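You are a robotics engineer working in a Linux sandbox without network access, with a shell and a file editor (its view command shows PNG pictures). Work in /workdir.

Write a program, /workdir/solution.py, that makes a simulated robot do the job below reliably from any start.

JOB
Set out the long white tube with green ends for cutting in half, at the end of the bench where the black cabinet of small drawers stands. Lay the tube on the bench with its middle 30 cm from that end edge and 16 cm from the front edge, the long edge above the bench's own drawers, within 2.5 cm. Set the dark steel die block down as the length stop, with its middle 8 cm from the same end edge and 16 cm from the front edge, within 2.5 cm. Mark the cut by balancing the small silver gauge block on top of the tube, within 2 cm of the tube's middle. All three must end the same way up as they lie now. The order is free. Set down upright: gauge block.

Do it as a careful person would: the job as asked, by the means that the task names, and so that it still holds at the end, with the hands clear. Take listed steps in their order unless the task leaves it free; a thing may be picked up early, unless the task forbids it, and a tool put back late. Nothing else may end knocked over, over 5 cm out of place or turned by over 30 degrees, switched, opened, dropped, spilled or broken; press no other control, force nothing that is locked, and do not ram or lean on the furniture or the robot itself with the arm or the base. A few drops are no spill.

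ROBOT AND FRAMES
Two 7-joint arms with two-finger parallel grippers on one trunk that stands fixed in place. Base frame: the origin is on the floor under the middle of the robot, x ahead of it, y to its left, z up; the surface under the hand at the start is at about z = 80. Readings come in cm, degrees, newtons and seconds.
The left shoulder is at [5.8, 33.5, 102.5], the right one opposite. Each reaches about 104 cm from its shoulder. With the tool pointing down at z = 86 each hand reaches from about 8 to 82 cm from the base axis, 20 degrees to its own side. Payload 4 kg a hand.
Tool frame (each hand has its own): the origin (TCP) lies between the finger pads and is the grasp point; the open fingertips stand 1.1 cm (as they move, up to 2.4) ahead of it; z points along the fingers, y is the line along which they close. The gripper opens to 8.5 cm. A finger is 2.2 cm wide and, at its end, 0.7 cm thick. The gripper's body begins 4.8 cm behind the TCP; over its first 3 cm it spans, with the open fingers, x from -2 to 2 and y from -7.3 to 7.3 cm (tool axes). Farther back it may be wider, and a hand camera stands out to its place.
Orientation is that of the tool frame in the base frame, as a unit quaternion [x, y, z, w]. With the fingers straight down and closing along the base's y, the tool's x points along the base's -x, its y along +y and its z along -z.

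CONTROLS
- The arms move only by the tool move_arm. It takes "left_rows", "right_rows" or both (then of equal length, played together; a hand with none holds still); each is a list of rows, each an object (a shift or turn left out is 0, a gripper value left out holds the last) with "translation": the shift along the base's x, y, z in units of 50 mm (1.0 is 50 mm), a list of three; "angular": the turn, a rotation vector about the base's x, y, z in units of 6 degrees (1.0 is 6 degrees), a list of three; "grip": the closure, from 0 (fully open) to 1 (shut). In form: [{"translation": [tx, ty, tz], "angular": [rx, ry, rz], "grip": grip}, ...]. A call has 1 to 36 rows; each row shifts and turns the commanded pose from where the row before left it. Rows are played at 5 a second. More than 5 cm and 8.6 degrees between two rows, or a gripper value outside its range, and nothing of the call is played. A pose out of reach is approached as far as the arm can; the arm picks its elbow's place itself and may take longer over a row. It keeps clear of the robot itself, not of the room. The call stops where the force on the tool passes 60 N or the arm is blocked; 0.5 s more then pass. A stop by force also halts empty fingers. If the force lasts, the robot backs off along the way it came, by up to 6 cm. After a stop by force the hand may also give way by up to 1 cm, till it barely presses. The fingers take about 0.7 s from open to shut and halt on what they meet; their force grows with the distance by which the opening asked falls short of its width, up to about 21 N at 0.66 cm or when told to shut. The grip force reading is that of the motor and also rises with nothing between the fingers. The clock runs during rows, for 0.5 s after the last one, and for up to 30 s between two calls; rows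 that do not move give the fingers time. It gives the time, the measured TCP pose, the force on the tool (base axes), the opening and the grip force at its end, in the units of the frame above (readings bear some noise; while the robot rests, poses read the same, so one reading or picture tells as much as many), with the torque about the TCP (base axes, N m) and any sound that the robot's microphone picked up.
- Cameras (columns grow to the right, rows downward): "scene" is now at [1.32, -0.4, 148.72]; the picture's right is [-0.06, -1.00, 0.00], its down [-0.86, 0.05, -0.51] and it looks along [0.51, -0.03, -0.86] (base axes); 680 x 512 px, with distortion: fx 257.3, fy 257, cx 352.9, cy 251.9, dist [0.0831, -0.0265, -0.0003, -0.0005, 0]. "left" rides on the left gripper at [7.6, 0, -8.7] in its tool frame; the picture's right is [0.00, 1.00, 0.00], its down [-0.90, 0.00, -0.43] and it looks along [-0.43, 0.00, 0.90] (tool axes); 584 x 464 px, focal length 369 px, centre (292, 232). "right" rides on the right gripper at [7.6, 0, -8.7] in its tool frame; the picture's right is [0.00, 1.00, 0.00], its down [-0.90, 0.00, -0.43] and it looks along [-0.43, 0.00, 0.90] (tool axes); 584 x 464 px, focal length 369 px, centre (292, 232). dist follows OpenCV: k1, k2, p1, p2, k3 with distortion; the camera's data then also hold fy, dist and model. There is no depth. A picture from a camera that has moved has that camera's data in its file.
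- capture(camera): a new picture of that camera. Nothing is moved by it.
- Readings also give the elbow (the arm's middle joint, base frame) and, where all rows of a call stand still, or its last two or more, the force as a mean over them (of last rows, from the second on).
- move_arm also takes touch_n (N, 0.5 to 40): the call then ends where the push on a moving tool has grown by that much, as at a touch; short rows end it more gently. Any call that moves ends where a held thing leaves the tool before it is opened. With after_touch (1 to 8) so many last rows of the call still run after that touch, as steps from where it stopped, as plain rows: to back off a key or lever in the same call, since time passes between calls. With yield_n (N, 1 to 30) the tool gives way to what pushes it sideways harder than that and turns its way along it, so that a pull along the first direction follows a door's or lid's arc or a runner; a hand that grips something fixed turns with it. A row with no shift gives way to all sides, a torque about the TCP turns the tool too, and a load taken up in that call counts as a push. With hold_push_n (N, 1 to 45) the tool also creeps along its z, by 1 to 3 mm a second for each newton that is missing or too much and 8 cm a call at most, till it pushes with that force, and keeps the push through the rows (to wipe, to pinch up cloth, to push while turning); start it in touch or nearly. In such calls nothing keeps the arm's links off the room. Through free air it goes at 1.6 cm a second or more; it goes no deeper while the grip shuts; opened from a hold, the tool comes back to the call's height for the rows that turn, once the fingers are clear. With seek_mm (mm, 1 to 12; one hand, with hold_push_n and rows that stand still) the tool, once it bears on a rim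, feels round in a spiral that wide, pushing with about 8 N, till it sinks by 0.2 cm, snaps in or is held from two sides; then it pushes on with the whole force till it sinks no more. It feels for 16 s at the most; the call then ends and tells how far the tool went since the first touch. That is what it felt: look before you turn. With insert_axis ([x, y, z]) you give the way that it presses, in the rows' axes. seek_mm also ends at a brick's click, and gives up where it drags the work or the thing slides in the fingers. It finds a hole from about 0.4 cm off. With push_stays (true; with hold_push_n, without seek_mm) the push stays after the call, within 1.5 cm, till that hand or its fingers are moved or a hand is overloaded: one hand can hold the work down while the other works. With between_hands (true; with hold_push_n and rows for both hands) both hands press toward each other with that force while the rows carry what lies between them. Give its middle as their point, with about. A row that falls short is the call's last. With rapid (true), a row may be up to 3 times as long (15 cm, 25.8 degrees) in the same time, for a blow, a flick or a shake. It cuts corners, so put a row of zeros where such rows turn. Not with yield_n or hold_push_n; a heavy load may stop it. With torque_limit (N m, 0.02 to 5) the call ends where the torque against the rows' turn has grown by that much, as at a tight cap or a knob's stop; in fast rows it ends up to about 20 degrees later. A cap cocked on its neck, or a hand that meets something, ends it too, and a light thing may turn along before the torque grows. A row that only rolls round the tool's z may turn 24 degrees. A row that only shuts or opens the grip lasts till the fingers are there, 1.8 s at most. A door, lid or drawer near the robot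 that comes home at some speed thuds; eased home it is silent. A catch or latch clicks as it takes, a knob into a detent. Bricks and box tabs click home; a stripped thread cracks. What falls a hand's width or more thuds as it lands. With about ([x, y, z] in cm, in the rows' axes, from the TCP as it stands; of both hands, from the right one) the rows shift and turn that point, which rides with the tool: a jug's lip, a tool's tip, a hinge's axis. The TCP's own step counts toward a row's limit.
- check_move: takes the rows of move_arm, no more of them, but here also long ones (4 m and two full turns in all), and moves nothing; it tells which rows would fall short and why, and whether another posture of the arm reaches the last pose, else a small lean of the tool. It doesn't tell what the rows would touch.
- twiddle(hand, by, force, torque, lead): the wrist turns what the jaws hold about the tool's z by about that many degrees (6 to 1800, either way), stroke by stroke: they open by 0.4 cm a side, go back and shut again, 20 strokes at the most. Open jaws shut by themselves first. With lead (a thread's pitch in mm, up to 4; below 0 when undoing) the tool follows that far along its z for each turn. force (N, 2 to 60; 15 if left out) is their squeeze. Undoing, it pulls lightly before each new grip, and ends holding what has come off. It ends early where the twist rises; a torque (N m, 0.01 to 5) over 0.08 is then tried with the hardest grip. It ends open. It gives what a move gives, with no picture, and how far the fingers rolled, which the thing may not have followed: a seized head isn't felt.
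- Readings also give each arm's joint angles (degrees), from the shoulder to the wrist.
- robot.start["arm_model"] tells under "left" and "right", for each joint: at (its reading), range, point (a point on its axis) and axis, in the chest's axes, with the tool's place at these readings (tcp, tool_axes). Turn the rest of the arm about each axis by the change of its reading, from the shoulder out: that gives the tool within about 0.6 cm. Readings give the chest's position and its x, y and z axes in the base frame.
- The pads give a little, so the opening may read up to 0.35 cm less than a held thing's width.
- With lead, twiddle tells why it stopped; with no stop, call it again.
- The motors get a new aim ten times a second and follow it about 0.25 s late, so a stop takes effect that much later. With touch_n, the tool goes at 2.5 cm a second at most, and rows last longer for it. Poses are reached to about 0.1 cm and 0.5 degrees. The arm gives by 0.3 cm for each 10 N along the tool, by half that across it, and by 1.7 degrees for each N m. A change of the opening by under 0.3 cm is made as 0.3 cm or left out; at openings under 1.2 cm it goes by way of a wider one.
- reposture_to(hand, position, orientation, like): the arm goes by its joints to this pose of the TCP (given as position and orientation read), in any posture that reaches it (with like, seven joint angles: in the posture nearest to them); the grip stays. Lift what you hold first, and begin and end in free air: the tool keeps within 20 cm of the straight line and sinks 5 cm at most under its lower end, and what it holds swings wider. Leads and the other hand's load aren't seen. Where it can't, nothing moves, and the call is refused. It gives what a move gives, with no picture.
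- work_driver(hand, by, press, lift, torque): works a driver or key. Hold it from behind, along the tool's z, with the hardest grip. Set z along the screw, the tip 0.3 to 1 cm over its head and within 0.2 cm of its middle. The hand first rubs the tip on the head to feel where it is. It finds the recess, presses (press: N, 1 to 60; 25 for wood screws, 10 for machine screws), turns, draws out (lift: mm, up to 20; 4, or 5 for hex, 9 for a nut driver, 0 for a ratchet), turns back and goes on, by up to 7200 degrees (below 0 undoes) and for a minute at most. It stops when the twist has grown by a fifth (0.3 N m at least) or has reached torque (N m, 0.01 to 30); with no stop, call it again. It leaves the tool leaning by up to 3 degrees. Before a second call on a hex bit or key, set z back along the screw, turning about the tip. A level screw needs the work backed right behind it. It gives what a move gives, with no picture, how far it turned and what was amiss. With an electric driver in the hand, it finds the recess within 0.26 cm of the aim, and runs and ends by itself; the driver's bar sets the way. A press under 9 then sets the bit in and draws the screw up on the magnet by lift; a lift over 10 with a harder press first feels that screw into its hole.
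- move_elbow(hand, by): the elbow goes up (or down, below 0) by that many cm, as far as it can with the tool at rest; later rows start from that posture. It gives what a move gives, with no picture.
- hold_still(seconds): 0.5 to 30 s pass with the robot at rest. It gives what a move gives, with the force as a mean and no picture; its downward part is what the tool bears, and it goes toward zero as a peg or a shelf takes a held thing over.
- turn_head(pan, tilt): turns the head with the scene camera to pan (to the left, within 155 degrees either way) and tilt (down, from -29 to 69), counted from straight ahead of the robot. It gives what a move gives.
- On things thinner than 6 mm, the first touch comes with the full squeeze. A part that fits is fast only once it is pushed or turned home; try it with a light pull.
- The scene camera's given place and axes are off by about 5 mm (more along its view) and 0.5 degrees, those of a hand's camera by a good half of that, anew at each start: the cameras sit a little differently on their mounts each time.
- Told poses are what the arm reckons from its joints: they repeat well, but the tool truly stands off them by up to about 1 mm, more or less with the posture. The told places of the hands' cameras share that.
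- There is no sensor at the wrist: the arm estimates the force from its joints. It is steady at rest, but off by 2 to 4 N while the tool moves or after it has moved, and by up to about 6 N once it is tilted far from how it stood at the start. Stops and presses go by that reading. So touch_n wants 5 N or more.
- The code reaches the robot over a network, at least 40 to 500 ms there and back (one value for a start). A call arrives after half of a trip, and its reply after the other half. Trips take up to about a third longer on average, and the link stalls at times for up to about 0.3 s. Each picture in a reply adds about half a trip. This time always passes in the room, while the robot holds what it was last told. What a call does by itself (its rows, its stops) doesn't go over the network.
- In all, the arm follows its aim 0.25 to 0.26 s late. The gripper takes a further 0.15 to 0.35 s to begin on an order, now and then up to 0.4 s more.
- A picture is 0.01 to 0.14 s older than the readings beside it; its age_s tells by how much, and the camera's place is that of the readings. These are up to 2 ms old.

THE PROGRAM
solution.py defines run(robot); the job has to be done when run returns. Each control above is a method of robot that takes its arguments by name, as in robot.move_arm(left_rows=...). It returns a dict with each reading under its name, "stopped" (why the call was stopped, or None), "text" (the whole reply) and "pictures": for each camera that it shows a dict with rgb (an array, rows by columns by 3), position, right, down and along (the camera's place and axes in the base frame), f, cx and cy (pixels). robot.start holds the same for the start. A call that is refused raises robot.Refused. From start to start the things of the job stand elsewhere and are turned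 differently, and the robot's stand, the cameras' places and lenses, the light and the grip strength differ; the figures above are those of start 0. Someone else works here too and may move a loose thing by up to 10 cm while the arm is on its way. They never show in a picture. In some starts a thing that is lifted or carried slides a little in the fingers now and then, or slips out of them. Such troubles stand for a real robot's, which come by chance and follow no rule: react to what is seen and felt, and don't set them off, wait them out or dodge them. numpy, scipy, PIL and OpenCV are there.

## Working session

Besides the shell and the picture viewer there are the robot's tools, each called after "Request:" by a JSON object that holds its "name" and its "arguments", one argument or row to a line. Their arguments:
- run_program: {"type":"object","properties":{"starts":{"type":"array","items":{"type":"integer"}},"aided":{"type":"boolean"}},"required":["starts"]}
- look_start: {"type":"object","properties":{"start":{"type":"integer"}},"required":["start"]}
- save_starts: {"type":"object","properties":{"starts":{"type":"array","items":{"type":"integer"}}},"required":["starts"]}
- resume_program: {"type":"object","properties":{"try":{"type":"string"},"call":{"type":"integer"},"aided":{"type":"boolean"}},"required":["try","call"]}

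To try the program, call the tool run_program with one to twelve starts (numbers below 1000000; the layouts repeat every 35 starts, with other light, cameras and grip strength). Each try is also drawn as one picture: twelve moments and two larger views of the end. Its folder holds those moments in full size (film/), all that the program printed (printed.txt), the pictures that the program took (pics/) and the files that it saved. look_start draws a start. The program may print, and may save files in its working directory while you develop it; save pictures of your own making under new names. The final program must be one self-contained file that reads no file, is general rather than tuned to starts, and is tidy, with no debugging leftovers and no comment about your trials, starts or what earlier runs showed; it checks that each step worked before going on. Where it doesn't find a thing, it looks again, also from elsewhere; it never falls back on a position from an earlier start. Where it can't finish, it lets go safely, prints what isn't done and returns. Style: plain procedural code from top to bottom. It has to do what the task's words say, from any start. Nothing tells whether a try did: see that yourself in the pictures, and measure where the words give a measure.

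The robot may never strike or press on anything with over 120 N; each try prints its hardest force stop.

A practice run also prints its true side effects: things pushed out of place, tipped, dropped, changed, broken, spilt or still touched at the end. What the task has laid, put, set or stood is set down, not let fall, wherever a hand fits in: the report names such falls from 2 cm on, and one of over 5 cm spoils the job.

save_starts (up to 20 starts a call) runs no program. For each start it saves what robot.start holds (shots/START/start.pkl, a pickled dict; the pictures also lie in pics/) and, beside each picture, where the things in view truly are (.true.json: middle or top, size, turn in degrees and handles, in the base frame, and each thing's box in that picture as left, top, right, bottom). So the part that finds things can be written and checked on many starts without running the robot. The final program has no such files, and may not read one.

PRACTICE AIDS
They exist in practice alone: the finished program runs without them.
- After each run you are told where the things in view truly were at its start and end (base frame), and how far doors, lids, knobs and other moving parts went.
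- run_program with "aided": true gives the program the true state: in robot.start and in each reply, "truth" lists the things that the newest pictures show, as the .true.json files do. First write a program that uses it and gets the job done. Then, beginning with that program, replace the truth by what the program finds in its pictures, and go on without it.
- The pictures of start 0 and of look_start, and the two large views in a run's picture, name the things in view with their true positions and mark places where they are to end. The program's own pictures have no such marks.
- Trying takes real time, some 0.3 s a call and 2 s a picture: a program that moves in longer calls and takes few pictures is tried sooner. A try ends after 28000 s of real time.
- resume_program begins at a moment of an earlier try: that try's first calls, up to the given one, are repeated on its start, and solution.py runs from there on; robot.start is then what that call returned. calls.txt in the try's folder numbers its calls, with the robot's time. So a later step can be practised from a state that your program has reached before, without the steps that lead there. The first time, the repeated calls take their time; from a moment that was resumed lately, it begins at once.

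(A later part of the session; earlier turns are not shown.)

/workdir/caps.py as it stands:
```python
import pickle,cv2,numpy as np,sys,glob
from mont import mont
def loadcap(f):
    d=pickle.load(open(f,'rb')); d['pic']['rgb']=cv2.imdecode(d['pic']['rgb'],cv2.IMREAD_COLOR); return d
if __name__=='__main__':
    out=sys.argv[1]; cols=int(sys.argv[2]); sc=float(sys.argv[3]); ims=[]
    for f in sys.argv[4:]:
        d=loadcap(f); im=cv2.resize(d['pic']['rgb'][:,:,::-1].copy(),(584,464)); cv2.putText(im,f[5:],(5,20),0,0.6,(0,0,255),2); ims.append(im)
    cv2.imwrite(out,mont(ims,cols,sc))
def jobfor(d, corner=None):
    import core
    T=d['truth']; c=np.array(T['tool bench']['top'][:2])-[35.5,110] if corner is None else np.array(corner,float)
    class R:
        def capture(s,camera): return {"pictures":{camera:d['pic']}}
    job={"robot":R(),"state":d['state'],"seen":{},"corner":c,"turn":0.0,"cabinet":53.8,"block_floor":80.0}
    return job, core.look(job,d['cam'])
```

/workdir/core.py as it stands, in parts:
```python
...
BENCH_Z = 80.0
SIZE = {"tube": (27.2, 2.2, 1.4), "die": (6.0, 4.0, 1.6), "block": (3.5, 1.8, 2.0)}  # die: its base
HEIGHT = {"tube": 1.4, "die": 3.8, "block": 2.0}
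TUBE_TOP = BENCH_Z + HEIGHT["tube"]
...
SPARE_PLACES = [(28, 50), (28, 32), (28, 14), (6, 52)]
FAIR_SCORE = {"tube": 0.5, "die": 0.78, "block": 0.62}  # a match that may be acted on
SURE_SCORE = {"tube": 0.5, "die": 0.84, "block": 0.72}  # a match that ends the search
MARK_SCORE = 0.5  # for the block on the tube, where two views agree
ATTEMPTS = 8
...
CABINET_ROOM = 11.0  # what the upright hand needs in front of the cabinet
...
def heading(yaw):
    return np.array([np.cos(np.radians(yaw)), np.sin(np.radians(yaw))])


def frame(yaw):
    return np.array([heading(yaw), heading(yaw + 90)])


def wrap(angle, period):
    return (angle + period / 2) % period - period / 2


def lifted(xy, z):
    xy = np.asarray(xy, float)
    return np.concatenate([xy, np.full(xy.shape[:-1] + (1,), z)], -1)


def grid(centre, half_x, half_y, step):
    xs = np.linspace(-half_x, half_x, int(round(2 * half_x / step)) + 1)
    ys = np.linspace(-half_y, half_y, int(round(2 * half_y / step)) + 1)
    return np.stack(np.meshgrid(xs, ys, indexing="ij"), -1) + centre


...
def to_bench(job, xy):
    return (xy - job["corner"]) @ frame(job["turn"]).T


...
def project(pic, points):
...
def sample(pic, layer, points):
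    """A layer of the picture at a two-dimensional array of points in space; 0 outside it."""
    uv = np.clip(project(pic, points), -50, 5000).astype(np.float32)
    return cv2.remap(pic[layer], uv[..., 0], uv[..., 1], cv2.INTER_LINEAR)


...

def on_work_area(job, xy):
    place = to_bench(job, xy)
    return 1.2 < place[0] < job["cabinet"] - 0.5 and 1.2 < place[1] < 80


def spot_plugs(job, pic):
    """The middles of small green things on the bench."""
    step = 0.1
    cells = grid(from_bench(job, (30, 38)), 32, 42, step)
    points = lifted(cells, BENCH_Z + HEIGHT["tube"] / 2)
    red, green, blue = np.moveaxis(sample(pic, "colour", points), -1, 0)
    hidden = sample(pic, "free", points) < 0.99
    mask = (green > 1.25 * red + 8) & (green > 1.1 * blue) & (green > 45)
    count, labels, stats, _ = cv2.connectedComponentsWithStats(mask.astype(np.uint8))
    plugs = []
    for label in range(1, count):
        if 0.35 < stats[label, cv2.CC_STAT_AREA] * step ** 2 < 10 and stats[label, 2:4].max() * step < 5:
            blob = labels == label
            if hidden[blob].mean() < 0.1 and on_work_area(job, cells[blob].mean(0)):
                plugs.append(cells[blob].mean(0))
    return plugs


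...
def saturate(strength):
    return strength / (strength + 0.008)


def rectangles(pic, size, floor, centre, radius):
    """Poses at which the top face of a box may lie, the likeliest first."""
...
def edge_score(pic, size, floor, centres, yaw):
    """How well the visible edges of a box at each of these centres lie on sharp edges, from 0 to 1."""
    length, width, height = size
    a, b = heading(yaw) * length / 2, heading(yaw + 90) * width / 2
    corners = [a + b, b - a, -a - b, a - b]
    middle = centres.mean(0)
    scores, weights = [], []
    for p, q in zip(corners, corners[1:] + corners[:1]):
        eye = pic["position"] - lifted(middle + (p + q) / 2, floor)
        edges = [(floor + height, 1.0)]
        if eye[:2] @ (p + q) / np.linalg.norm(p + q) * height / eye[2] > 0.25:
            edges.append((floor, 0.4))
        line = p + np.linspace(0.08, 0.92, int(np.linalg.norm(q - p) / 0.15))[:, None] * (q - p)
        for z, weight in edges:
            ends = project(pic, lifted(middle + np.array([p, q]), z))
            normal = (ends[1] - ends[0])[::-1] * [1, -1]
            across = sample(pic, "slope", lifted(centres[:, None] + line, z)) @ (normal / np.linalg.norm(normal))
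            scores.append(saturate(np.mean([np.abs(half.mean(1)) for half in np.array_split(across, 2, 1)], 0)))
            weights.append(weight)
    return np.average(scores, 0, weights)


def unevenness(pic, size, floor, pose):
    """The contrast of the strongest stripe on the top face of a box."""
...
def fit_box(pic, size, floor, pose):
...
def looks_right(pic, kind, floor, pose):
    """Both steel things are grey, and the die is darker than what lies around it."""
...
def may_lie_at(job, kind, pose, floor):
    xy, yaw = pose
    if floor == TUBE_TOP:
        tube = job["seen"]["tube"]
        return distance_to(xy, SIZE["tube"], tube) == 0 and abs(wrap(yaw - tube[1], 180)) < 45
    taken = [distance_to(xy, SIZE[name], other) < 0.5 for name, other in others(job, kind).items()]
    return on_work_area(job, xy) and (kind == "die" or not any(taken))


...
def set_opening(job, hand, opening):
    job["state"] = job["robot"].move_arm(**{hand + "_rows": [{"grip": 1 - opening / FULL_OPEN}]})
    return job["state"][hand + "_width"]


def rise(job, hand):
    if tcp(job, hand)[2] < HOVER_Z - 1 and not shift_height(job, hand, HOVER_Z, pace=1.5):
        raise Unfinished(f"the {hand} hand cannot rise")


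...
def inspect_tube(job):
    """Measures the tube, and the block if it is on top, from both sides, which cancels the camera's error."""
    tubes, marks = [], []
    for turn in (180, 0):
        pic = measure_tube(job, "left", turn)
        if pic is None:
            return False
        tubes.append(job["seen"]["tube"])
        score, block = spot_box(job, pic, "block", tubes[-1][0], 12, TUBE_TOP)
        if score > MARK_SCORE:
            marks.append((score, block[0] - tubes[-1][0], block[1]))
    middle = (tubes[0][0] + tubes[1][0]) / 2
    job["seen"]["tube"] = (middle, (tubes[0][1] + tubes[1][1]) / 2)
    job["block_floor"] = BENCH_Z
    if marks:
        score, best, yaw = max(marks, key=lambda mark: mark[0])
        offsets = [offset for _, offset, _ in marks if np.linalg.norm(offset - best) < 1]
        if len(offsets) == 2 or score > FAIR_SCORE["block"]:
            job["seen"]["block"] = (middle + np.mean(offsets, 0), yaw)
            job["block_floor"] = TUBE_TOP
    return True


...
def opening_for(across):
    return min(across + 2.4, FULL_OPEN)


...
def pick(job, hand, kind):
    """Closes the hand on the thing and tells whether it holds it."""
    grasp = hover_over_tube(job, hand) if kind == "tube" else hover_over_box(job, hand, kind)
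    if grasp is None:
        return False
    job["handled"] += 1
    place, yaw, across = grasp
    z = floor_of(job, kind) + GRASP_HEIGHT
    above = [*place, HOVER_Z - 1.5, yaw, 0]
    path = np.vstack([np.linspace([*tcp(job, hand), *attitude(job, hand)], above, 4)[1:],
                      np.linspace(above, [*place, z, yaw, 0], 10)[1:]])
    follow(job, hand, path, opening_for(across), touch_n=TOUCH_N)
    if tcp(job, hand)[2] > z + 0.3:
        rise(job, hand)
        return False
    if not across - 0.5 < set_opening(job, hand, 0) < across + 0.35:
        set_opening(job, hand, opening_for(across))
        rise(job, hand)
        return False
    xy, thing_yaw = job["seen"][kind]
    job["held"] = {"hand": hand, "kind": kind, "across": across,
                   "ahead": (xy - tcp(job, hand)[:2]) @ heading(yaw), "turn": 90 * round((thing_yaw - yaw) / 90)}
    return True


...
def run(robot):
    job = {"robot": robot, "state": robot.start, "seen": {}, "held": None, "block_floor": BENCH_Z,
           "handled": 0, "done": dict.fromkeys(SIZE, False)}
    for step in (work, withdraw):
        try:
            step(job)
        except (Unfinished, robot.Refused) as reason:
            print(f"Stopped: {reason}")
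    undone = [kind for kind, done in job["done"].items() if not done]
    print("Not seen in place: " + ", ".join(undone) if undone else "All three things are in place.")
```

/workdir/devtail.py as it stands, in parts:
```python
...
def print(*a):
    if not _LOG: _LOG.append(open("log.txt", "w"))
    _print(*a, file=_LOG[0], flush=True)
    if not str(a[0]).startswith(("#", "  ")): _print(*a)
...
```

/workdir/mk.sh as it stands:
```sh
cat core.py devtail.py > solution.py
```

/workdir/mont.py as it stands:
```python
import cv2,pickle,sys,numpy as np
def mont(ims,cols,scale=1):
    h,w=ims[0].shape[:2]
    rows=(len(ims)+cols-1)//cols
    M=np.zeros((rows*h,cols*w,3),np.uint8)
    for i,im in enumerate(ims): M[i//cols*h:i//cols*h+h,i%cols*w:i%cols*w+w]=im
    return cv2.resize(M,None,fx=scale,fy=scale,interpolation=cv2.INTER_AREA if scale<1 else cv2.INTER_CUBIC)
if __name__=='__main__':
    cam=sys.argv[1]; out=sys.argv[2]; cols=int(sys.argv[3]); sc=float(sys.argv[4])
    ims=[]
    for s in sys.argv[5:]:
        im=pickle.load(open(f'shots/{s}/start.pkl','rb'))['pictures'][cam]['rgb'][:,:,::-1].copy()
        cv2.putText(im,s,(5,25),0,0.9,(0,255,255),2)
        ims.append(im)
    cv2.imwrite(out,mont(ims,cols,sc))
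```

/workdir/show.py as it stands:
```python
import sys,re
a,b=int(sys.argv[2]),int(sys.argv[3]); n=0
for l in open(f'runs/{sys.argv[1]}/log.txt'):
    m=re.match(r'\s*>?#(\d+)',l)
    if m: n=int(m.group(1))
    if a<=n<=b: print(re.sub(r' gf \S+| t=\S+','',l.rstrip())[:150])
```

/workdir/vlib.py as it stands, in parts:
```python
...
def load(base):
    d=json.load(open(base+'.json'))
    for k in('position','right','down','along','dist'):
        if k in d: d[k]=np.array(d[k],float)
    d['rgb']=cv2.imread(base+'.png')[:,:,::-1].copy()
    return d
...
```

```bash
cd /workdir && python show.py 010_start7 8 26 | cut -c1-170; python - <<'E'
import re,cv2,numpy as np,core
from caps import loadcap
tiles=[]
for run,n in [('010_start7',10),('010_start7',12),('010_start7',20),('011_start19',20),('011_start19',18),('010_start14',20),('010_start14',18),('011_start19',16),('010_start1',48),('011_start11',47),('010_start5',73),('010_start14',67)]:
    l=[x for x in open(f'runs/{run}/log.txt') if x.startswith(f'  >#{n} spot_box')][0]
    m=re.match(r'\s+>#(\d+) spot_box (\w+) \[(.*?)\] (\S+) err \[(.*?)\] (\S+) score (\S+)',l)
    kind=m.group(2); xy=np.array([float(x) for x in m.group(3).split()]); yaw=float(m.group(4))
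    d=loadcap(f'runs/{run}/cap_{n:03d}.pkl'); p=d['pic']; S=core.SIZE[kind]
    fl=81.4 if (run,n) in [('010_start1',48),('011_start11',47),('010_start5',73)] else 80
    c=np.array([[1,1],[1,-1],[-1,-1],[-1,1]])*np.array(S[:2])/2@core.frame(yaw)+xy
    uv=core.project(p,core.lifted(c,fl+S[2])); mid=uv.mean(0); r=int(np.abs(uv-mid).max()*2.2)
    t=cv2.resize(cv2.getRectSubPix(p['rgb'],(2*r,2*r),tuple(map(float,mid))),(300,300),interpolation=cv2.INTER_CUBIC)
    for q in (uv-mid)*150/r+150: cv2.circle(t,tuple(map(int,q)),2,(255,0,0),-1)
    cv2.putText(t,f'{run} {n} {kind} {m.group(7)}',(2,12),0,0.45,(255,0,255),1); tiles.append(t)
cv2.imwrite('view/false.png',np.vstack([np.hstack(tiles[i:i+4]) for i in range(0,12,4)])[...,::-1])
E
```

```text
  >#8 spot_corner (array([ 20.06102647, -29.20273557]), np.float64(-0.25))
#9 right n=5  [45.0, -15.03, 102.91] w 8.51 F [-0.8, 1.2, 0.2]
  >#10 spot_box die [ 47.1  -23.31] 100.0 err [0.1  0.49] 0.0 score 0.84
#11 right n=4  [49.97, -2.14, 102.97] w 8.51 F [0.0, 0.1, -0.2]
  >#12 spot_box die [ 75.42 -12.99] 90.0 err [28.42 10.81] -10.0 score 0.85
#13 right n=1  [49.93, -2.05, 102.99] w 8.51 F [0.7, 1.0, 0.1]
  >#14 spot_tube [57.97 -3.59] -90.2 err [0.17 0.31] -0.2
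#15 right n=13  [35.97, -41.95, 108.15] w 8.51 F [-0.2, 1.1, 0.5]
#16 left n=7  [44.85, 21.03, 102.98] w 8.51 F [-1.4, 0.9, -1.0]
  >#17 spot_box block [50.74 16.84] 140.0 err [0.14 0.14] 1.0 score 0.81
#18 left n=7  [36.09, 41.92, 108.01] w 8.51 F [-0.6, -0.2, -0.3]
#19 right n=12  [63.49, -13.14, 103.1] w 8.51 F [-0.4, -0.1, -0.1]
  >#20 spot_box die [74.77 -3.82] 90.0 err [27.77 19.98] -10.0 score 0.67
#21 right n=5  [50.06, -18.97, 102.94] w 8.51 F [0.8, -1.1, -0.3]
  >#22 spot_box die [ 47.34 -23.37] 97.0 err [0.34 0.43] -3.0 score 0.87
#23 right n=13  [47.33, -23.43, 88.47] w 8.51 F [-0.3, 0.7, 1.0]
  >#24 spot_box die [ 47.11 -23.67] 100.0 err [0.11 0.13] 0.0 score 0.87
#25 right n=12 {'touch_n': 6.0} [47.16, -23.61, 82.68] w 6.44 F [-0.1, -0.4, 1.9]
#26 right n=1  [47.13, -23.62, 82.69] w 4.0 F [0.0, -0.4, 1.7]
   TRUE crimp die [47.1, -23.8, 81.9] 100.0 tilt 0 [80.0, 83.8]
  >#26 pick True
```

View /workdir/view/false.png

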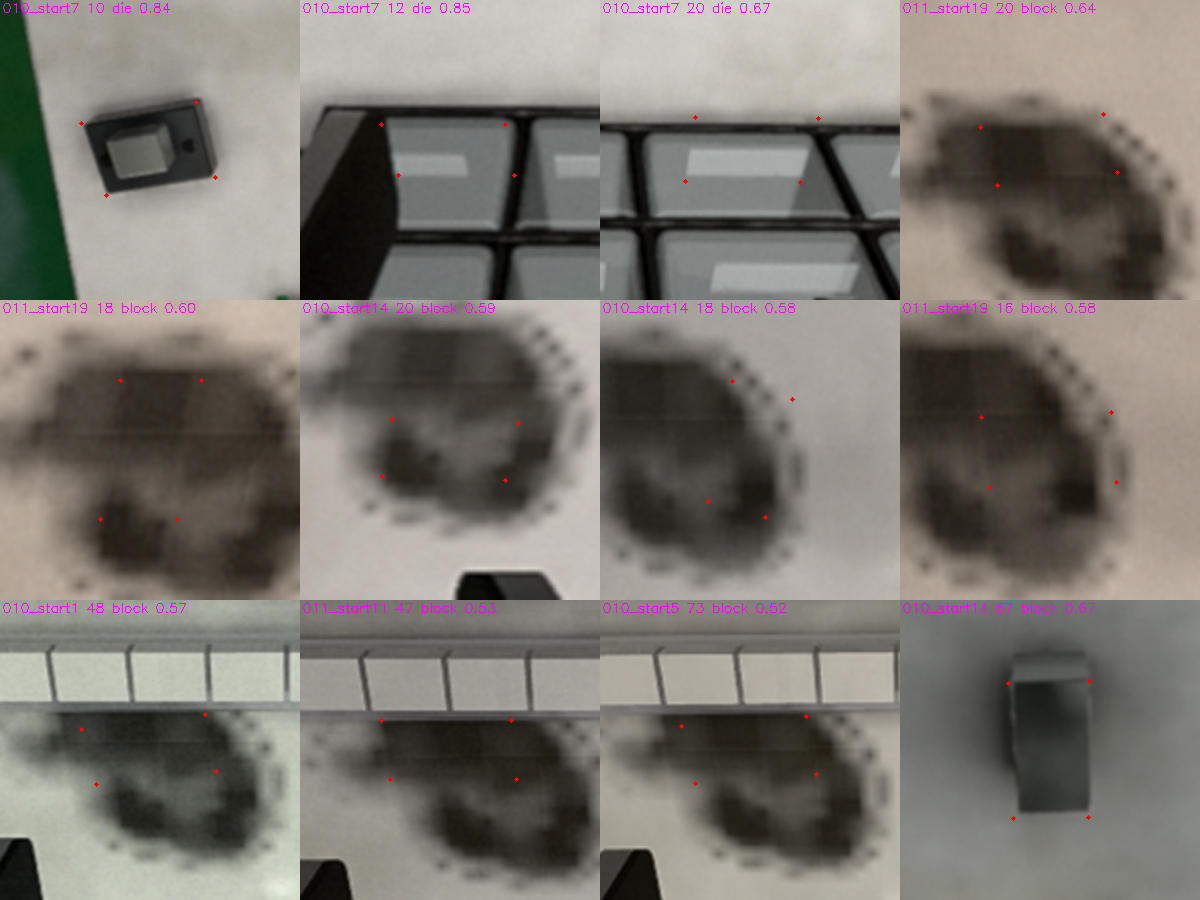

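```bash
cd /workdir && nproc && python - <<'E'
import json,glob,numpy as np
R=[]
for s in range(35):
    T={}
    for f in glob.glob(f'shots/{s}/pics/*.true.json')+glob.glob(f'shots/{s}/*.true.json'):
        j=json.load(open(f)); j=j if isinstance(j,list) else j.get('things',j.get('truth'))
        for t in j: T[t['name']]=t
    if 'tool bench' not in T: continue
    c=np.array(T['tool bench']['top'][:2])-[35.5,110]
    R.append([*(np.array(T[n]['centre'][:2])-c if n in T else [np.nan]*2) for n in ('crimp die','gauge block','shipping tube')])
R=np.array(R); print(len(R)); print(np.nanmin(R,0).round(1)); print(np.nanmax(R,0).round(1))
E
grep -h spot_cabinet runs/01*/log.txt | awk '{printf "%.1f ", $3}'
cat > ev_feat.py <<'E'
import glob,re,pickle,numpy as np,core,sys,cv2
from multiprocessing import Pool
from caps import loadcap,jobfor
cv2.setNumThreads(1)
def resid(pic,size,floor,pose,deg):
    length,width,height=size
    g=core.grid((0,0),length/2-0.3,width/2-0.3,0.05)
    level=np.log(core.sample(pic,'grey',core.lifted(g@core.frame(pose[1])+pose[0],floor+height))+25)
    level=cv2.GaussianBlur(level,(0,0),2)
    x,y=g[...,0].ravel(),g[...,1].ravel()
    A=np.stack([x**i*y**j for i in range(deg+1) for j in range(deg+1-i)],1)
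    r=level.ravel()-A@np.linalg.lstsq(A,level.ravel(),rcond=None)[0]
    return r.std()
def one(f):
    d=loadcap(f)
    if d['cam']=='scene' or 'tool bench' not in d['truth'] or 'gauge block' not in d['truth']: return []
    job,pic=jobfor(d); job['cabinet']=55
    T=d['truth']; b=T['gauge block']
    for k,n in (('tube','shipping tube'),('die','crimp die')):
        if n in T: job['seen'][k]=(np.array(T[n]['centre'][:2]),T[n]['yaw'])
    tcp=core.tcp(job,d['cam']); out=[]
    if d['state'][d['cam']+'_width']<8: return []
    floors=[80.0]+([81.4] if abs(tcp[2]-92.5)<0.4 and 'tube' in job['seen'] else [])
    for floor in floors:
        n=0
        for pose in core.rectangles(pic,core.SIZE['block'],floor,tcp[:2]+[2,0],16 if tcp[2]>100 else 11):
            if core.may_lie_at(job,'block',pose,floor) and core.looks_right(pic,'block',floor,pose):
                s,pose=core.fit_box(pic,core.SIZE['block'],floor,pose); n+=1
                e=np.linalg.norm(pose[0]-b['centre'][:2]); same=abs(b['centre'][2]-1-floor)<0.3
                lab=1 if e<0.9 and same and abs(core.wrap(pose[1]-b['yaw'],180))<8 else 0 if e>4 else -1
                if s>0.45: out.append(dict(f=f,floor=floor,z=tcp[2],lab=lab,s=s,pose=pose,u=core.unevenness(pic,core.SIZE['block'],floor,pose),r2=resid(pic,core.SIZE['block'],floor,pose,2),r3=resid(pic,core.SIZE['block'],floor,pose,3)))
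                if n==15: break
    return out
if __name__=='__main__':
    fs=sorted(glob.glob('runs/009*/cap_*.pkl')+glob.glob('runs/01*/cap_*.pkl'))
    with Pool() as p: R=sum(p.map(one,fs,4),[])
    pickle.dump(R,open('feat.pkl','wb')); print(len(fs),len(R))
E
OMP_NUM_THREADS=1 OPENBLAS_NUM_THREADS=1 timeout 560 python ev_feat.py
```

```text
2
55.3 54.6 55.0 55.7 55.5 55.3 54.5 54.1 55.5 56.2 55.2 54.8 55.7 54.7 54.6 55.8 55.8 808 7576  File "<stdin>", line 10
    R.append([*(np.array(T[n]['centre'][:2])-c if n in T else [np.nan]*2) for n in ('crimp die','gauge block','shipping tube')])
              ^^^^^^^^^^^^^^^^^^^^^^^^^^^^^^^^^^^^^^^^^^^^^^^^^^^^^^^^^^^
SyntaxError: iterable unpacking cannot be used in comprehension
```

```bash
cd /workdir && python - <<'E'
import json,glob,numpy as np,pickle
R=[]
for s in range(35):
    T={}
    for f in glob.glob(f'shots/{s}/pics/*.true.json')+glob.glob(f'shots/{s}/*.true.json'):
        j=json.load(open(f)); j=j if isinstance(j,list) else j.get('things',j.get('truth'))
        for t in j: T[t['name']]=t
    if 'tool bench' not in T: continue
    c=np.array(T['tool bench']['top'][:2])-[35.5,110]
    R.append(np.concatenate([(np.array(T[n]['centre'][:2])-c if n in T else [np.nan]*2) for n in ('crimp die','gauge block','shipping tube')]))
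R=np.array(R); print(len(R)); print(np.nanmin(R,0).round(1)); print(np.nanmax(R,0).round(1))
F=pickle.load(open('feat.pkl','rb'))
# best true per picture
def sc(r,a,b,c,d): return r['s']-a*max(0,r['u']-b)-c*max(0,r['r3']-d)
for par in [(2.5,.04,0,0),(0,0,5,.01),(0,0,10,.01),(0,0,10,.015),(2.5,.04,5,.01),(2.5,.04,10,.01),(2.5,.04,10,.015),(2.5,.04,15,.015),(1.5,.04,10,.012)]:
    for floor in (80.0,81.4):
        t={};f={}
        for r in F:
            if r['floor']!=floor: continue
            D=t if r['lab']==1 else f if r['lab']==0 else None
            if D is not None: D[r['f']]=max(D.get(r['f'],0),sc(r,*par))
        tv=np.sort(list(t.values())); fv=np.sort(list(f.values()))[::-1]
        print(par,floor,'true',len(tv),tv[:6].round(2),np.percentile(tv,[10,50]).round(2),'false',len(fv),fv[:6].round(2),np.percentile(fv,[90]).round(2))
tr=[r for r in F if r['lab']==1]; print(np.percentile([r['r3'] for r in tr],[50,90,95,99,100]).round(3),np.percentile([r['r2'] for r in tr],[50,90,95,99,100]).round(3))
fa=[r for r in F if r['lab']==0 and sc(r,2.5,.04,0,0)>0.52]; print(len(fa),np.percentile([r['r3'] for r in fa],[0,5,10,50]).round(3),np.percentile([r['r2'] for r in fa],[0,5,10,50]).round(3))
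E
```

```text
23
[25.2  2.5 25.1 46.7 31.1 23. ]
[30.9 12.5 30.7 59.  49.1 27. ]
(2.5, 0.04, 0, 0) 80.0 true 73 [0.   0.68 0.69 0.71 0.71 0.71] [0.72 0.79] false 454 [0.77 0.74 0.7  0.69 0.69 0.67] [0.62]
(2.5, 0.04, 0, 0) 81.4 true 88 [0.62 0.63 0.64 0.64 0.65 0.66] [0.68 0.77] false 173 [0.56 0.53 0.51 0.51 0.51 0.5 ] [0.46]
(0, 0, 5, 0.01) 80.0 true 73 [0.08 0.63 0.67 0.68 0.69 0.69] [0.71 0.78] false 454 [0.77 0.69 0.68 0.67 0.66 0.64] [0.57]
(0, 0, 5, 0.01) 81.4 true 88 [0.62 0.63 0.64 0.65 0.66 0.66] [0.68 0.77] false 173 [0.61 0.56 0.55 0.54 0.54 0.54] [0.5]
(0, 0, 10, 0.01) 80.0 true 73 [0.   0.46 0.55 0.56 0.57 0.59] [0.65 0.78] false 454 [0.77 0.68 0.66 0.65 0.64 0.62] [0.54]
(0, 0, 10, 0.01) 81.4 true 88 [0.6  0.62 0.62 0.63 0.64 0.65] [0.68 0.76] false 173 [0.44 0.39 0.38 0.37 0.36 0.36] [0.33]
(0, 0, 10, 0.015) 80.0 true 73 [0.   0.51 0.6  0.61 0.62 0.64] [0.69 0.78] false 454 [0.78 0.7  0.68 0.67 0.66 0.64] [0.56]
(0, 0, 10, 0.015) 81.4 true 88 [0.62 0.63 0.64 0.65 0.65 0.66] [0.68 0.77] false 173 [0.49 0.44 0.43 0.42 0.41 0.41] [0.38]
(2.5, 0.04, 5, 0.01) 80.0 true 73 [0.   0.5  0.58 0.61 0.68 0.69] [0.7  0.78] false 454 [0.69 0.68 0.66 0.66 0.64 0.62] [0.54]
(2.5, 0.04, 5, 0.01) 81.4 true 88 [0.57 0.62 0.63 0.63 0.64 0.65] [0.68 0.76] false 173 [0.42 0.39 0.39 0.38 0.38 0.38] [0.34]
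(2.5, 0.04, 10, 0.01) 80.0 true 73 [0.   0.33 0.45 0.5  0.56 0.57] [0.63 0.78] false 454 [0.68 0.66 0.64 0.64 0.62 0.62] [0.53]
(2.5, 0.04, 10, 0.01) 81.4 true 88 [0.5  0.58 0.62 0.63 0.64 0.65] [0.68 0.76] false 173 [0.29 0.28 0.27 0.27 0.27 0.26] [0.2]
(2.5, 0.04, 10, 0.015) 80.0 true 73 [0.   0.38 0.5  0.55 0.61 0.62] [0.68 0.78] false 454 [0.69 0.67 0.67 0.66 0.64 0.62] [0.54]
(2.5, 0.04, 10, 0.015) 81.4 true 88 [0.55 0.62 0.63 0.63 0.64 0.65] [0.68 0.77] false 173 [0.34 0.33 0.32 0.32 0.32 0.31] [0.25]
(2.5, 0.04, 15, 0.015) 80.0 true 73 [0.   0.23 0.39 0.47 0.51 0.54] [0.62 0.78] false 454 [0.69 0.67 0.66 0.64 0.64 0.62] [0.53]
(2.5, 0.04, 15, 0.015) 81.4 true 88 [0.51 0.61 0.62 0.63 0.64 0.65] [0.68 0.77] false 173 [0.3  0.28 0.25 0.24 0.23 0.23] [0.15]
(1.5, 0.04, 10, 0.012) 80.0 true 73 [0.   0.4  0.51 0.55 0.59 0.61] [0.66 0.78] false 454 [0.73 0.67 0.66 0.64 0.64 0.62] [0.53]
(1.5, 0.04, 10, 0.012) 81.4 true 88 [0.56 0.62 0.62 0.63 0.64 0.65] [0.68 0.77] false 173 [0.34 0.32 0.32 0.32 0.31 0.31] [0.26]
[0.007 0.038 0.05  0.087 0.107] [0.011 0.054 0.068 0.117 0.151]
741 [0.004 0.007 0.01  0.039] [0.005 0.009 0.014 0.065]
```

```bash
cd /workdir && cat > ev_show.py <<'E'
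import pickle,cv2,numpy as np,core
from caps import loadcap
def tile(r,txt):
    d=loadcap(r['f']); p=d['pic']; S=core.SIZE['block']; xy,yaw=r['pose']
    c=np.array([[1,1],[1,-1],[-1,-1],[-1,1]])*np.array(S[:2])/2@core.frame(yaw)+xy
    uv=core.project(p,core.lifted(c,r['floor']+S[2])); mid=uv.mean(0); k=int(np.abs(uv-mid).max()*2.5)
    t=cv2.resize(cv2.getRectSubPix(p['rgb'],(2*k,2*k),tuple(map(float,mid))),(200,200),interpolation=cv2.INTER_CUBIC)
    for q in (uv-mid)*100/k+100: cv2.circle(t,tuple(map(int,q)),2,(255,0,0),-1)
    cv2.putText(t,r['f'][6:-4].replace('start','s').replace('/cap',''),(2,12),0,0.45,(255,0,255),1)
    cor=np.array(d['truth']['tool bench']['top'][:2])-[35.5,110]
    cv2.putText(t,txt+f" z{r['z']:.0f} {(xy-cor).round(0)}",(2,194),0,0.42,(255,0,255),1)
    return t
def sheet(tiles,out):
    while len(tiles)%6: tiles.append(np.zeros_like(tiles[0]))
    cv2.imwrite(out,np.vstack([np.hstack(tiles[i:i+6]) for i in range(0,len(tiles),6)])[...,::-1])
if __name__=='__main__':
    F=pickle.load(open('feat.pkl','rb'))
    sc=lambda r:r['s']-2.5*max(0,r['u']-.04)
    f={}
    for r in F:
        if r['lab']==0 and r['floor']==80 and (r['f'] not in f or sc(r)>sc(f[r['f']])): f[r['f']]=r
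    L=sorted(f.values(),key=lambda r:-sc(r))
    sheet([tile(r,f'{sc(r):.2f}') for r in L[:30]],'view/false.png')
E
python ev_show.py
```

```text
(no output)
```

View /workdir/view/false.png

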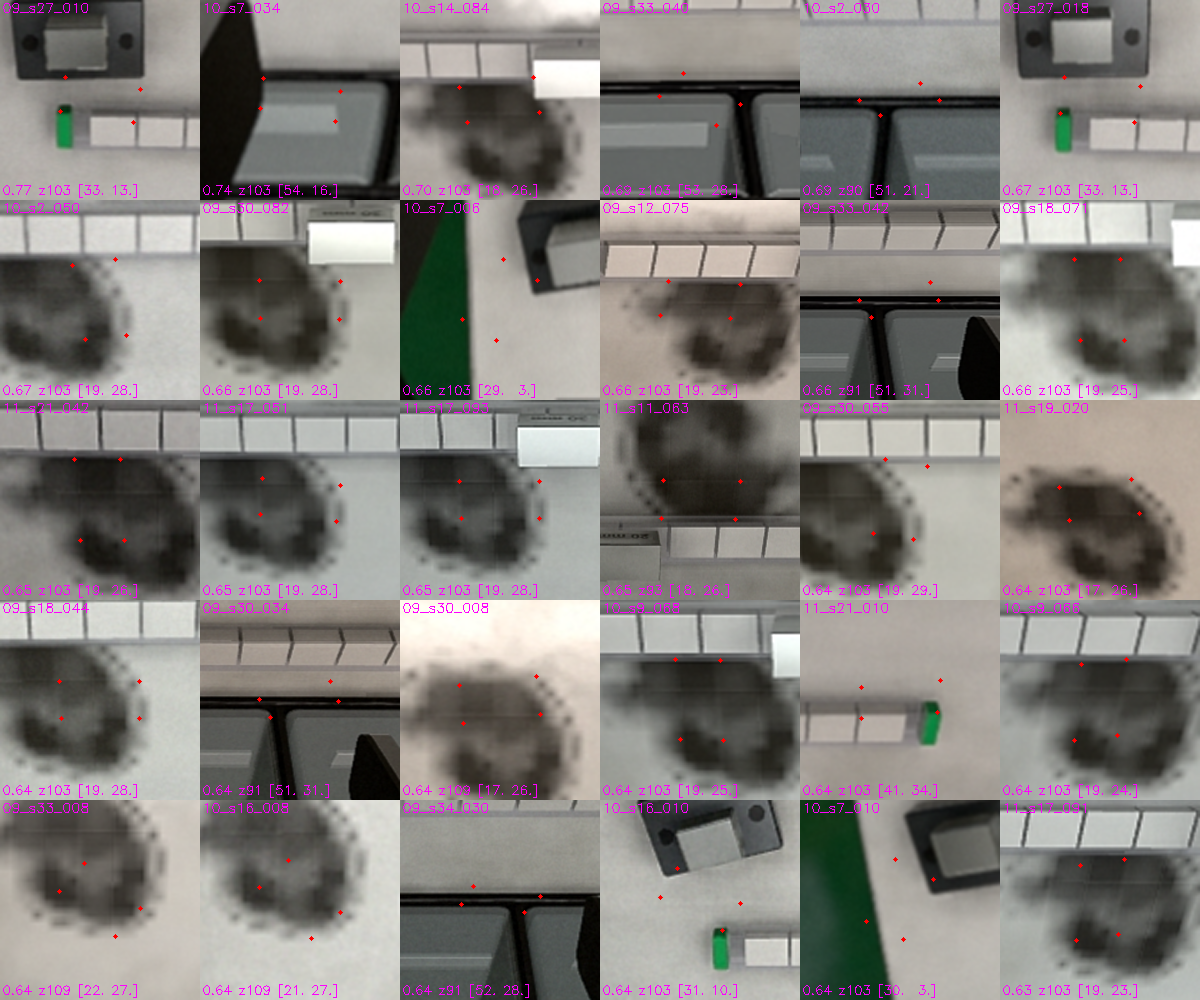

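```bash
cd /workdir && cat > ev_feat2.py <<'E'
import pickle,numpy as np,core,cv2
from core import *
from collections import defaultdict
from multiprocessing import Pool
from caps import loadcap,jobfor
cv2.setNumThreads(1)
def feats(pic,size,floor,pose):
    length,width,height=size; xy,yaw=pose
    a,b=heading(yaw)*length/2,heading(yaw+90)*width/2
    corners=[a+b,b-a,-a-b,a-b]; E=[]
    for p,q in zip(corners,corners[1:]+corners[:1]):
        eye=pic["position"]-lifted(xy+(p+q)/2,floor); edges=[(floor+height,1.0)]
        if eye[:2]@(p+q)/np.linalg.norm(p+q)*height/eye[2]>0.25: edges.append((floor,0.4))
        line=p+np.linspace(0.08,0.92,int(np.linalg.norm(q-p)/0.15))[:,None]*(q-p)
        for z,w in edges:
            ends=project(pic,lifted(xy+np.array([p,q]),z)); t=(ends[1]-ends[0]); t/=np.linalg.norm(t); n=t[::-1]*[1,-1]
            s=sample(pic,'slope',lifted(xy+line,z)[None])[0]
            E.append((w,s@n,s@t))
    face=grid((0,0),length/2-0.35,width/2-0.35,0.1)@frame(yaw)+xy
    inner=np.linalg.norm(sample(pic,'slope',lifted(face,floor+height)),axis=-1)
    return E,inner.mean(),np.percentile(inner,90)
def one(item):
    f,rs=item; d=loadcap(f); job,pic=jobfor(d)
    for r in rs:
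        r['E'],r['im'],r['i90']=feats(pic,SIZE['block'],r['floor'],r['pose']); r['place']=to_bench(job,r['pose'][0])
    return rs
if __name__=='__main__':
    G=defaultdict(list)
    for r in pickle.load(open('feat.pkl','rb')): G[r['f']].append(r)
    with Pool() as p: R=sum(p.map(one,list(G.items()),4),[])
    pickle.dump(R,open('feat2.pkl','wb'))
E
OMP_NUM_THREADS=1 OPENBLAS_NUM_THREADS=1 python ev_feat2.py; cat > ev_try.py <<'E'
import pickle,numpy as np
F=[r for r in pickle.load(open('feat2.pkl','rb')) if r['place'][0]<46 and r['lab']>=0 and r['s']-2.5*max(0,r['u']-.04)>0.3]
def sc(r,parts=2,k=0,c=0,sat=0.008,u=2.5,low=0):
    S=[];W=[]
    for w,n,t in r['E']:
        v=np.mean([abs(h.mean()) for h in np.array_split(n,parts)])
        v=max(0,v-k*np.abs(t).mean()-c*r['im']); S.append(v/(v+sat)); W.append(w)
    S=np.array(S);W=np.array(W)
    return (1-low)*np.average(S,0,W)+low*np.sort(S[W==1])[:2].mean()-u*max(0,r['u']-.04)
def rep(**par):
    o=str(par)
    for floor in (80.0,81.4):
        t={};f={}
        for r in F:
            if r['floor']!=floor: continue
            D=t if r['lab']==1 else f
            D[r['f']]=max(D.get(r['f'],0),sc(r,**par))
        tv=np.sort(list(t.values())); fv=np.sort(list(f.values()))[::-1]
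        o+=f"\n   T {tv[:4].round(2)} {np.percentile(tv,[10,50]).round(2)} F {fv[:4].round(2)} {fv[20].round(2)}"
    print(o)
if __name__=='__main__':
    rep(); rep(k=1); rep(k=2); rep(k=1,u=0); rep(k=2,u=1); rep(c=1); rep(c=2,u=0); rep(k=1,c=1); rep(k=1,low=0.5); rep(k=1,sat=0.004); rep(k=2,sat=0.004); rep(k=1.5,c=0.5,sat=0.004)
E
python ev_try.py
```

```text
{}
   T [0.68 0.69 0.71 0.71] [0.72 0.8 ] F [0.77 0.7  0.67 0.67] 0.64
   T [0.62 0.63 0.64 0.64] [0.68 0.77] F [0.56 0.53 0.51 0.51] 0.45
{'k': 1}
   T [0.62 0.63 0.64 0.64] [0.67 0.76] F [0.53 0.51 0.5  0.49] 0.46
   T [0.5  0.53 0.55 0.56] [0.61 0.71] F [0.36 0.36 0.35 0.35] 0.31
{'k': 2}
   T [0.49 0.5  0.52 0.54] [0.58 0.69] F [0.45 0.44 0.44 0.44] 0.37
   T [0.33 0.37 0.41 0.42] [0.46 0.61] F [0.3  0.28 0.28 0.27] 0.22
{'k': 1, 'u': 0}
   T [0.62 0.63 0.64 0.64] [0.67 0.77] F [0.64 0.62 0.61 0.6 ] 0.55
   T [0.5  0.53 0.56 0.58] [0.62 0.72] F [0.73 0.72 0.72 0.72] 0.66
{'k': 2, 'u': 1}
   T [0.49 0.5  0.52 0.54] [0.58 0.7 ] F [0.46 0.45 0.44 0.44] 0.37
   T [0.37 0.38 0.41 0.42] [0.46 0.61] F [0.52 0.52 0.52 0.51] 0.41
{'c': 1}
   T [0.57 0.58 0.59 0.6 ] [0.63 0.75] F [0.52 0.5  0.49 0.49] 0.44
   T [0.54 0.54 0.54 0.55] [0.6  0.74] F [0.34 0.34 0.32 0.32] 0.23
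{'c': 2, 'u': 0}
   T [0.44 0.46 0.47 0.49] [0.5  0.66] F [0.51 0.46 0.46 0.45] 0.41
   T [0.42 0.43 0.44 0.44] [0.52 0.71] F [0.48 0.46 0.46 0.46] 0.34
{'k': 1, 'c': 1}
   T [0.48 0.49 0.5  0.51] [0.53 0.68] F [0.48 0.45 0.44 0.44] 0.39
   T [0.36 0.42 0.43 0.43] [0.5  0.67] F [0.28 0.26 0.24 0.23] 0.15
{'k': 1, 'low': 0.5}
   T [0.56 0.57 0.57 0.58] [0.63 0.74] F [0.49 0.48 0.47 0.46] 0.41
   T [0.43 0.47 0.48 0.49] [0.54 0.66] F [0.33 0.32 0.32 0.32] 0.28
{'k': 1, 'sat': 0.004}
   T [0.72 0.75 0.75 0.76] [0.77 0.85] F [0.65 0.65 0.63 0.62] 0.58
   T [0.62 0.67 0.67 0.69] [0.74 0.82] F [0.46 0.45 0.45 0.45] 0.4
{'k': 2, 'sat': 0.004}
   T [0.58 0.6  0.61 0.61] [0.68 0.8 ] F [0.53 0.47 0.47 0.47] 0.41
   T [0.4  0.46 0.51 0.53] [0.56 0.72] F [0.38 0.37 0.37 0.37] 0.3
{'k': 1.5, 'c': 0.5, 'sat': 0.004}
   T [0.57 0.58 0.6  0.61] [0.65 0.79] F [0.55 0.47 0.47 0.47] 0.42
   T [0.43 0.5  0.53 0.54] [0.59 0.76] F [0.36 0.31 0.3  0.3 ] 0.24
```

```bash
cd /workdir && cp core.py core_v1.py && python - <<'E'
s=open('core.py').read()
old=s[s.index("            normal = (ends[1] - ends[0])[::-1] * [1, -1]\n"):s.index("            weights.append(weight)")]
new='''            way = (ends[1] - ends[0]) / np.linalg.norm(ends[1] - ends[0])
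            slope = sample(pic, "slope", lifted(centres[:, None] + line, z))
            halves = np.array_split(slope @ (way[::-1] * [1, -1]), 2, 1)
            across = np.mean([np.abs(half.mean(1)) for half in halves], 0)
            scores.append(saturate(np.maximum(across - np.abs(slope @ way).mean(1), 0)))
'''
s=s.replace(old,new)
s=s.replace('''"""How well the visible edges of a box at each of these centres lie on sharp edges, from 0 to 1."""''','''"""How well the visible edges of a box at each of these centres lie on sharp, straight edges, from 0 to 1."""''')
s=s.replace('''def on_work_area(job, xy):
    place = to_bench(job, xy)
    return 1.2 < place[0] < job["cabinet"] - 0.5 and 1.2 < place[1] < 80
''','''def on_work_area(job, xy, room):
    """Whether a point is over this end of the bench, with that much room in front of the cabinet."""
    place = to_bench(job, xy)
    return 1.2 < place[0] < job["cabinet"] - room and 1.2 < place[1] < 80
''')
s=s.replace("on_work_area(job, cells[blob].mean(0)):","on_work_area(job, cells[blob].mean(0), 0.5):")
s=s.replace('''return on_work_area(job, xy) and (kind''','''return on_work_area(job, xy, CABINET_ROOM) and (kind''')
open('core.py','w').write(s)
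E
cat > ev_all.py <<'E'
import glob,pickle,numpy as np,core,sys,cv2
from multiprocessing import Pool
from caps import loadcap,jobfor
cv2.setNumThreads(1)
N={'block':'gauge block','die':'crimp die','tube':'shipping tube'}
def one(f):
    d=loadcap(f); T=d['truth']
    if d['cam']=='scene' or any(n not in T for n in ['tool bench',*N.values()]) or d['state'][d['cam']+'_width']<8: return []
    job,pic=jobfor(d); job['cabinet']=55
    for k in('tube','die'): job['seen'][k]=(np.array(T[N[k]]['centre'][:2]),T[N[k]]['yaw'])
    tcp=core.tcp(job,d['cam']); out=[]
    for kind,floor in [('block',80.0),('die',80.0)]+([('block',81.4)] if abs(tcp[2]-92.5)<0.4 else []):
        n=0; b=T[N[kind]]; S=core.SIZE[kind]
        for pose in core.rectangles(pic,S,floor,tcp[:2]+[2,0],16 if tcp[2]>100 else 11):
            if core.may_lie_at(job,kind,pose,floor) and core.looks_right(pic,kind,floor,pose):
                s,pose=core.fit_box(pic,S,floor,pose); n+=1
                if kind=='block': s-=2.5*max(0,core.unevenness(pic,S,floor,pose)-0.04)
                e=np.linalg.norm(pose[0]-b['centre'][:2]); same=abs(b['foot_top_z'][0]-floor)<0.3
                lab=1 if e<1.0 and same and abs(core.wrap(pose[1]-b['yaw'],180))<8 else 0 if e>4.5 else -1
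                out.append(dict(f=f,kind=kind,floor=floor,z=tcp[2],lab=lab,s=s,pose=pose,e=pose[0]-b['centre'][:2],ey=core.wrap(pose[1]-b['yaw'],180),same=same))
                if n==15: break
    return out
if __name__=='__main__':
    fs=sorted(sum([glob.glob(f'runs/{p}/cap_*.pkl') for p in sys.argv[1:]],[]))
    with Pool() as p: R=sum(p.map(one,fs,4),[])
    pickle.dump(R,open('all.pkl','wb'))
E
cat > ev_rep.py <<'E'
import pickle,numpy as np
F=pickle.load(open('all.pkl','rb'))
for kind,floor in [('block',80.0),('block',81.4),('die',80.0)]:
  for nm,zz in (('far',(100,200)),('mid',(91,100)),('close',(0,91))):
    t={};f={};g={}
    for r in F:
        if r['floor']!=floor or r['kind']!=kind or not zz[0]<r['z']<zz[1]: continue
        D=t if r['lab']==1 else f if r['lab']==0 else g
        if r['s']>D.get(r['f'],{'s':-9})['s']: D[r['f']]=r
    if not f and not t: continue
    tv=np.sort([r['s'] for r in t.values()]); fv=np.sort([r['s'] for r in f.values()])[::-1]
    beat=[(k[5:],round(r['s'],2),round(t[k]['s'],2)) for k,r in g.items() if k in t and r['s']>t[k]['s']]
    print(kind,floor,nm,'T',len(tv),tv[:6].round(2),np.percentile(tv,[10,50]).round(2) if len(tv) else '','F',len(fv),fv[:6].round(2),'near-miss wins',beat[:4],'yawerr',np.abs([r['ey'] for r in t.values()] or [0]).max().round(1))
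E
OMP_NUM_THREADS=1 OPENBLAS_NUM_THREADS=1 python ev_all.py '009*' '01*'; python ev_rep.py
```

```text
block 80.0 far T 45 [0.19 0.63 0.63 0.63 0.64 0.65] [0.64 0.74] F 312 [0.54 0.53 0.52 0.5  0.5  0.49] near-miss wins [] yawerr 4.0
block 80.0 mid T 0 []  F 185 [0.43 0.42 0.42 0.42 0.41 0.41] near-miss wins [] yawerr 0
block 80.0 close T 29 [-0.11  0.66  0.68  0.69  0.7   0.74] [0.69 0.79] F 71 [0.5  0.46 0.45 0.43 0.42 0.41] near-miss wins [('010_start5/cap_061.pkl', np.float64(0.9), np.float64(-0.11))] yawerr 3.0
block 81.4 mid T 88 [0.54 0.55 0.55 0.56 0.58 0.58] [0.6  0.72] F 178 [0.37 0.37 0.36 0.36 0.36 0.35] near-miss wins [] yawerr 5.0
die 80.0 far T 144 [0.73 0.78 0.78 0.81 0.82 0.82] [0.85 0.9 ] F 157 [0.7  0.7  0.68 0.67 0.67 0.67] near-miss wins [] yawerr 6.0
die 80.0 mid T 0 []  F 168 [0.66 0.64 0.6  0.59 0.58 0.58] near-miss wins [] yawerr 0
die 80.0 close T 26 [0.86 0.86 0.87 0.87 0.88 0.9 ] [0.87 0.91] F 29 [0.5  0.44 0.42 0.41 0.4  0.4 ] near-miss wins [] yawerr 2.0
```

```bash
cd /workdir && sed -i "s/S=core.SIZE\['block'\]; xy,yaw=r\['pose'\]/S=core.SIZE[r.get('kind','block')]; xy,yaw=r['pose']/" ev_show.py && python - <<'E'
import pickle
from ev_show import *
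F=pickle.load(open('all.pkl','rb'))
def top(kind,lab,floor=80):
    f={}
    for r in F:
        if r['kind']==kind and r['lab']==lab and r['floor']==floor and (r['f'] not in f or r['s']>f[r['f']]['s']): f[r['f']]=r
    return sorted(f.values(),key=lambda r:r['s'] if lab else -r['s'])
L=top('die',0)[:12]+top('die',1)[:6]+top('block',0)[:6]
sheet([tile(r,f"{r['s']:.2f}") for r in L],'view/false.png')
E
```

```text
(no output)
```

View /workdir/view/false.png

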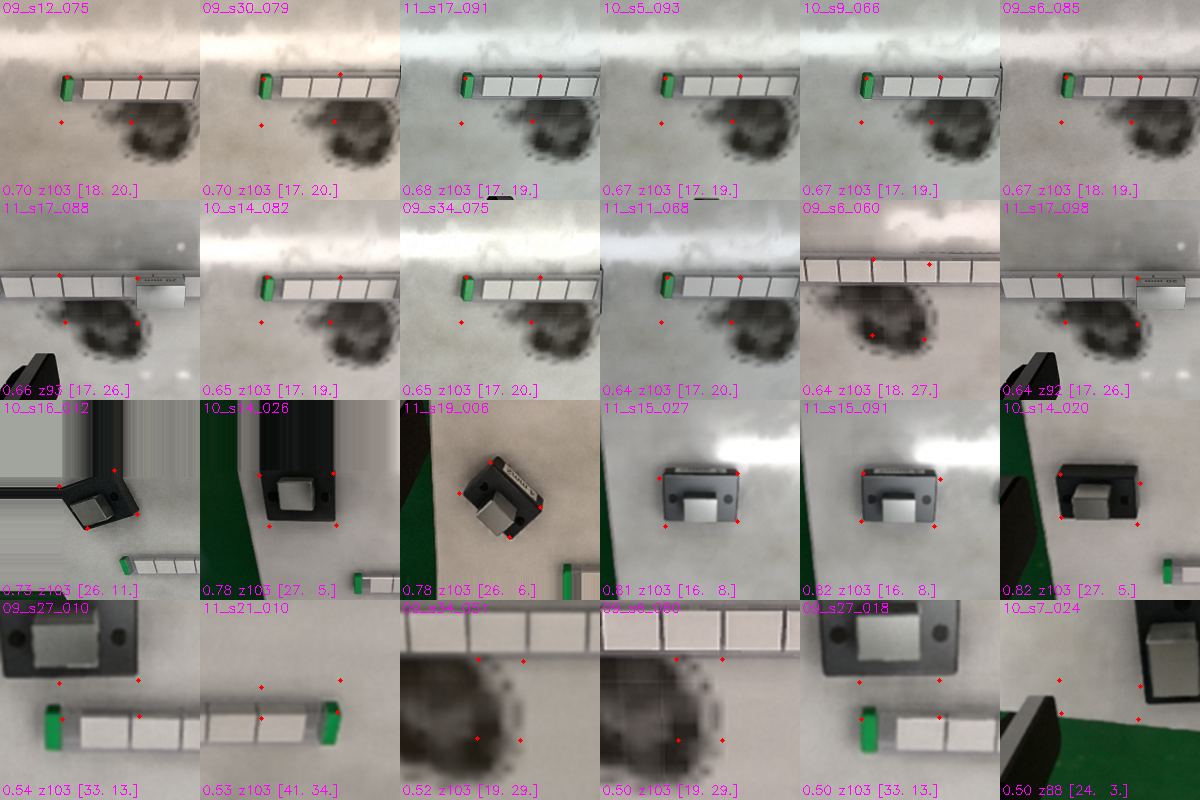

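```bash
cd /workdir && python - <<'E'
s=open('core.py').read()
def rep(a,b):
    global s
    assert s.count(a)==1,a
    s=s.replace(a,b)
rep('"die": 0.78, "block": 0.62}','"die": 0.74, "block": 0.56}')
rep('"die": 0.84, "block": 0.72}','"die": 0.79, "block": 0.61}')
rep('MARK_SCORE = 0.5  # for the block on the tube, where two views agree','MARK_SCORE = 0.45  # a match for the block on the tube')
rep('''        score, best, yaw = max(marks, key=lambda mark: mark[0])
        offsets = [offset for _, offset, _ in marks if np.linalg.norm(offset - best) < 1]
        if len(offsets) == 2 or score > FAIR_SCORE["block"]:
            job["seen"]["block"] = (middle + np.mean(offsets, 0), yaw)
            job["block_floor"] = TUBE_TOP
''','''        _, best, yaw = max(marks, key=lambda mark: mark[0])
        offsets = [offset for _, offset, _ in marks if np.linalg.norm(offset - best) < 1]
        job["seen"]["block"] = (middle + np.mean(offsets, 0), yaw)
        job["block_floor"] = TUBE_TOP
''')
rep('''    if not across - 0.5 < set_opening(job, hand, 0) < across + 0.35:
        set_opening(job, hand, opening_for(across))
        rise(job, hand)
        return False
''','''    width = set_opening(job, hand, 0)
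    if not across - 0.5 < width < across + 0.35:
        set_opening(job, hand, opening_for(across))
        rise(job, hand)
        return False
    if kind == "block":
        job["block_on_side"] = abs(width - HEIGHT["block"]) < 0.08
''')
rep('''    job = {"robot": robot, "state": robot.start, "seen": {}, "held": None, "block_floor": BENCH_Z,
           "handled": 0, "done": dict.fromkeys(SIZE, False)}''','''    job = {"robot": robot, "state": robot.start, "seen": {}, "held": None, "handled": 0,
           "block_floor": BENCH_Z, "block_on_side": False, "done": dict.fromkeys(SIZE, False)}''')
rep('''    undone = [kind for kind, done in job["done"].items() if not done]
    print("Not seen in place: " + ", ".join(undone) if undone else "All three things are in place.")''','''    undone = [f"the {kind} was not seen in its place" for kind, done in job["done"].items() if not done]
    if job["block_on_side"]:
        undone.append("the block lies on its side")
    print("Not done: " + "; ".join(undone) if undone else "All three things are in place.")''')
open('core.py','w').write(s)
E
sh mk.sh; python -c "import solution"; python -m pyflakes core.py 2>&1 | head
```

```text
python3.13: No module named pyflakes
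```

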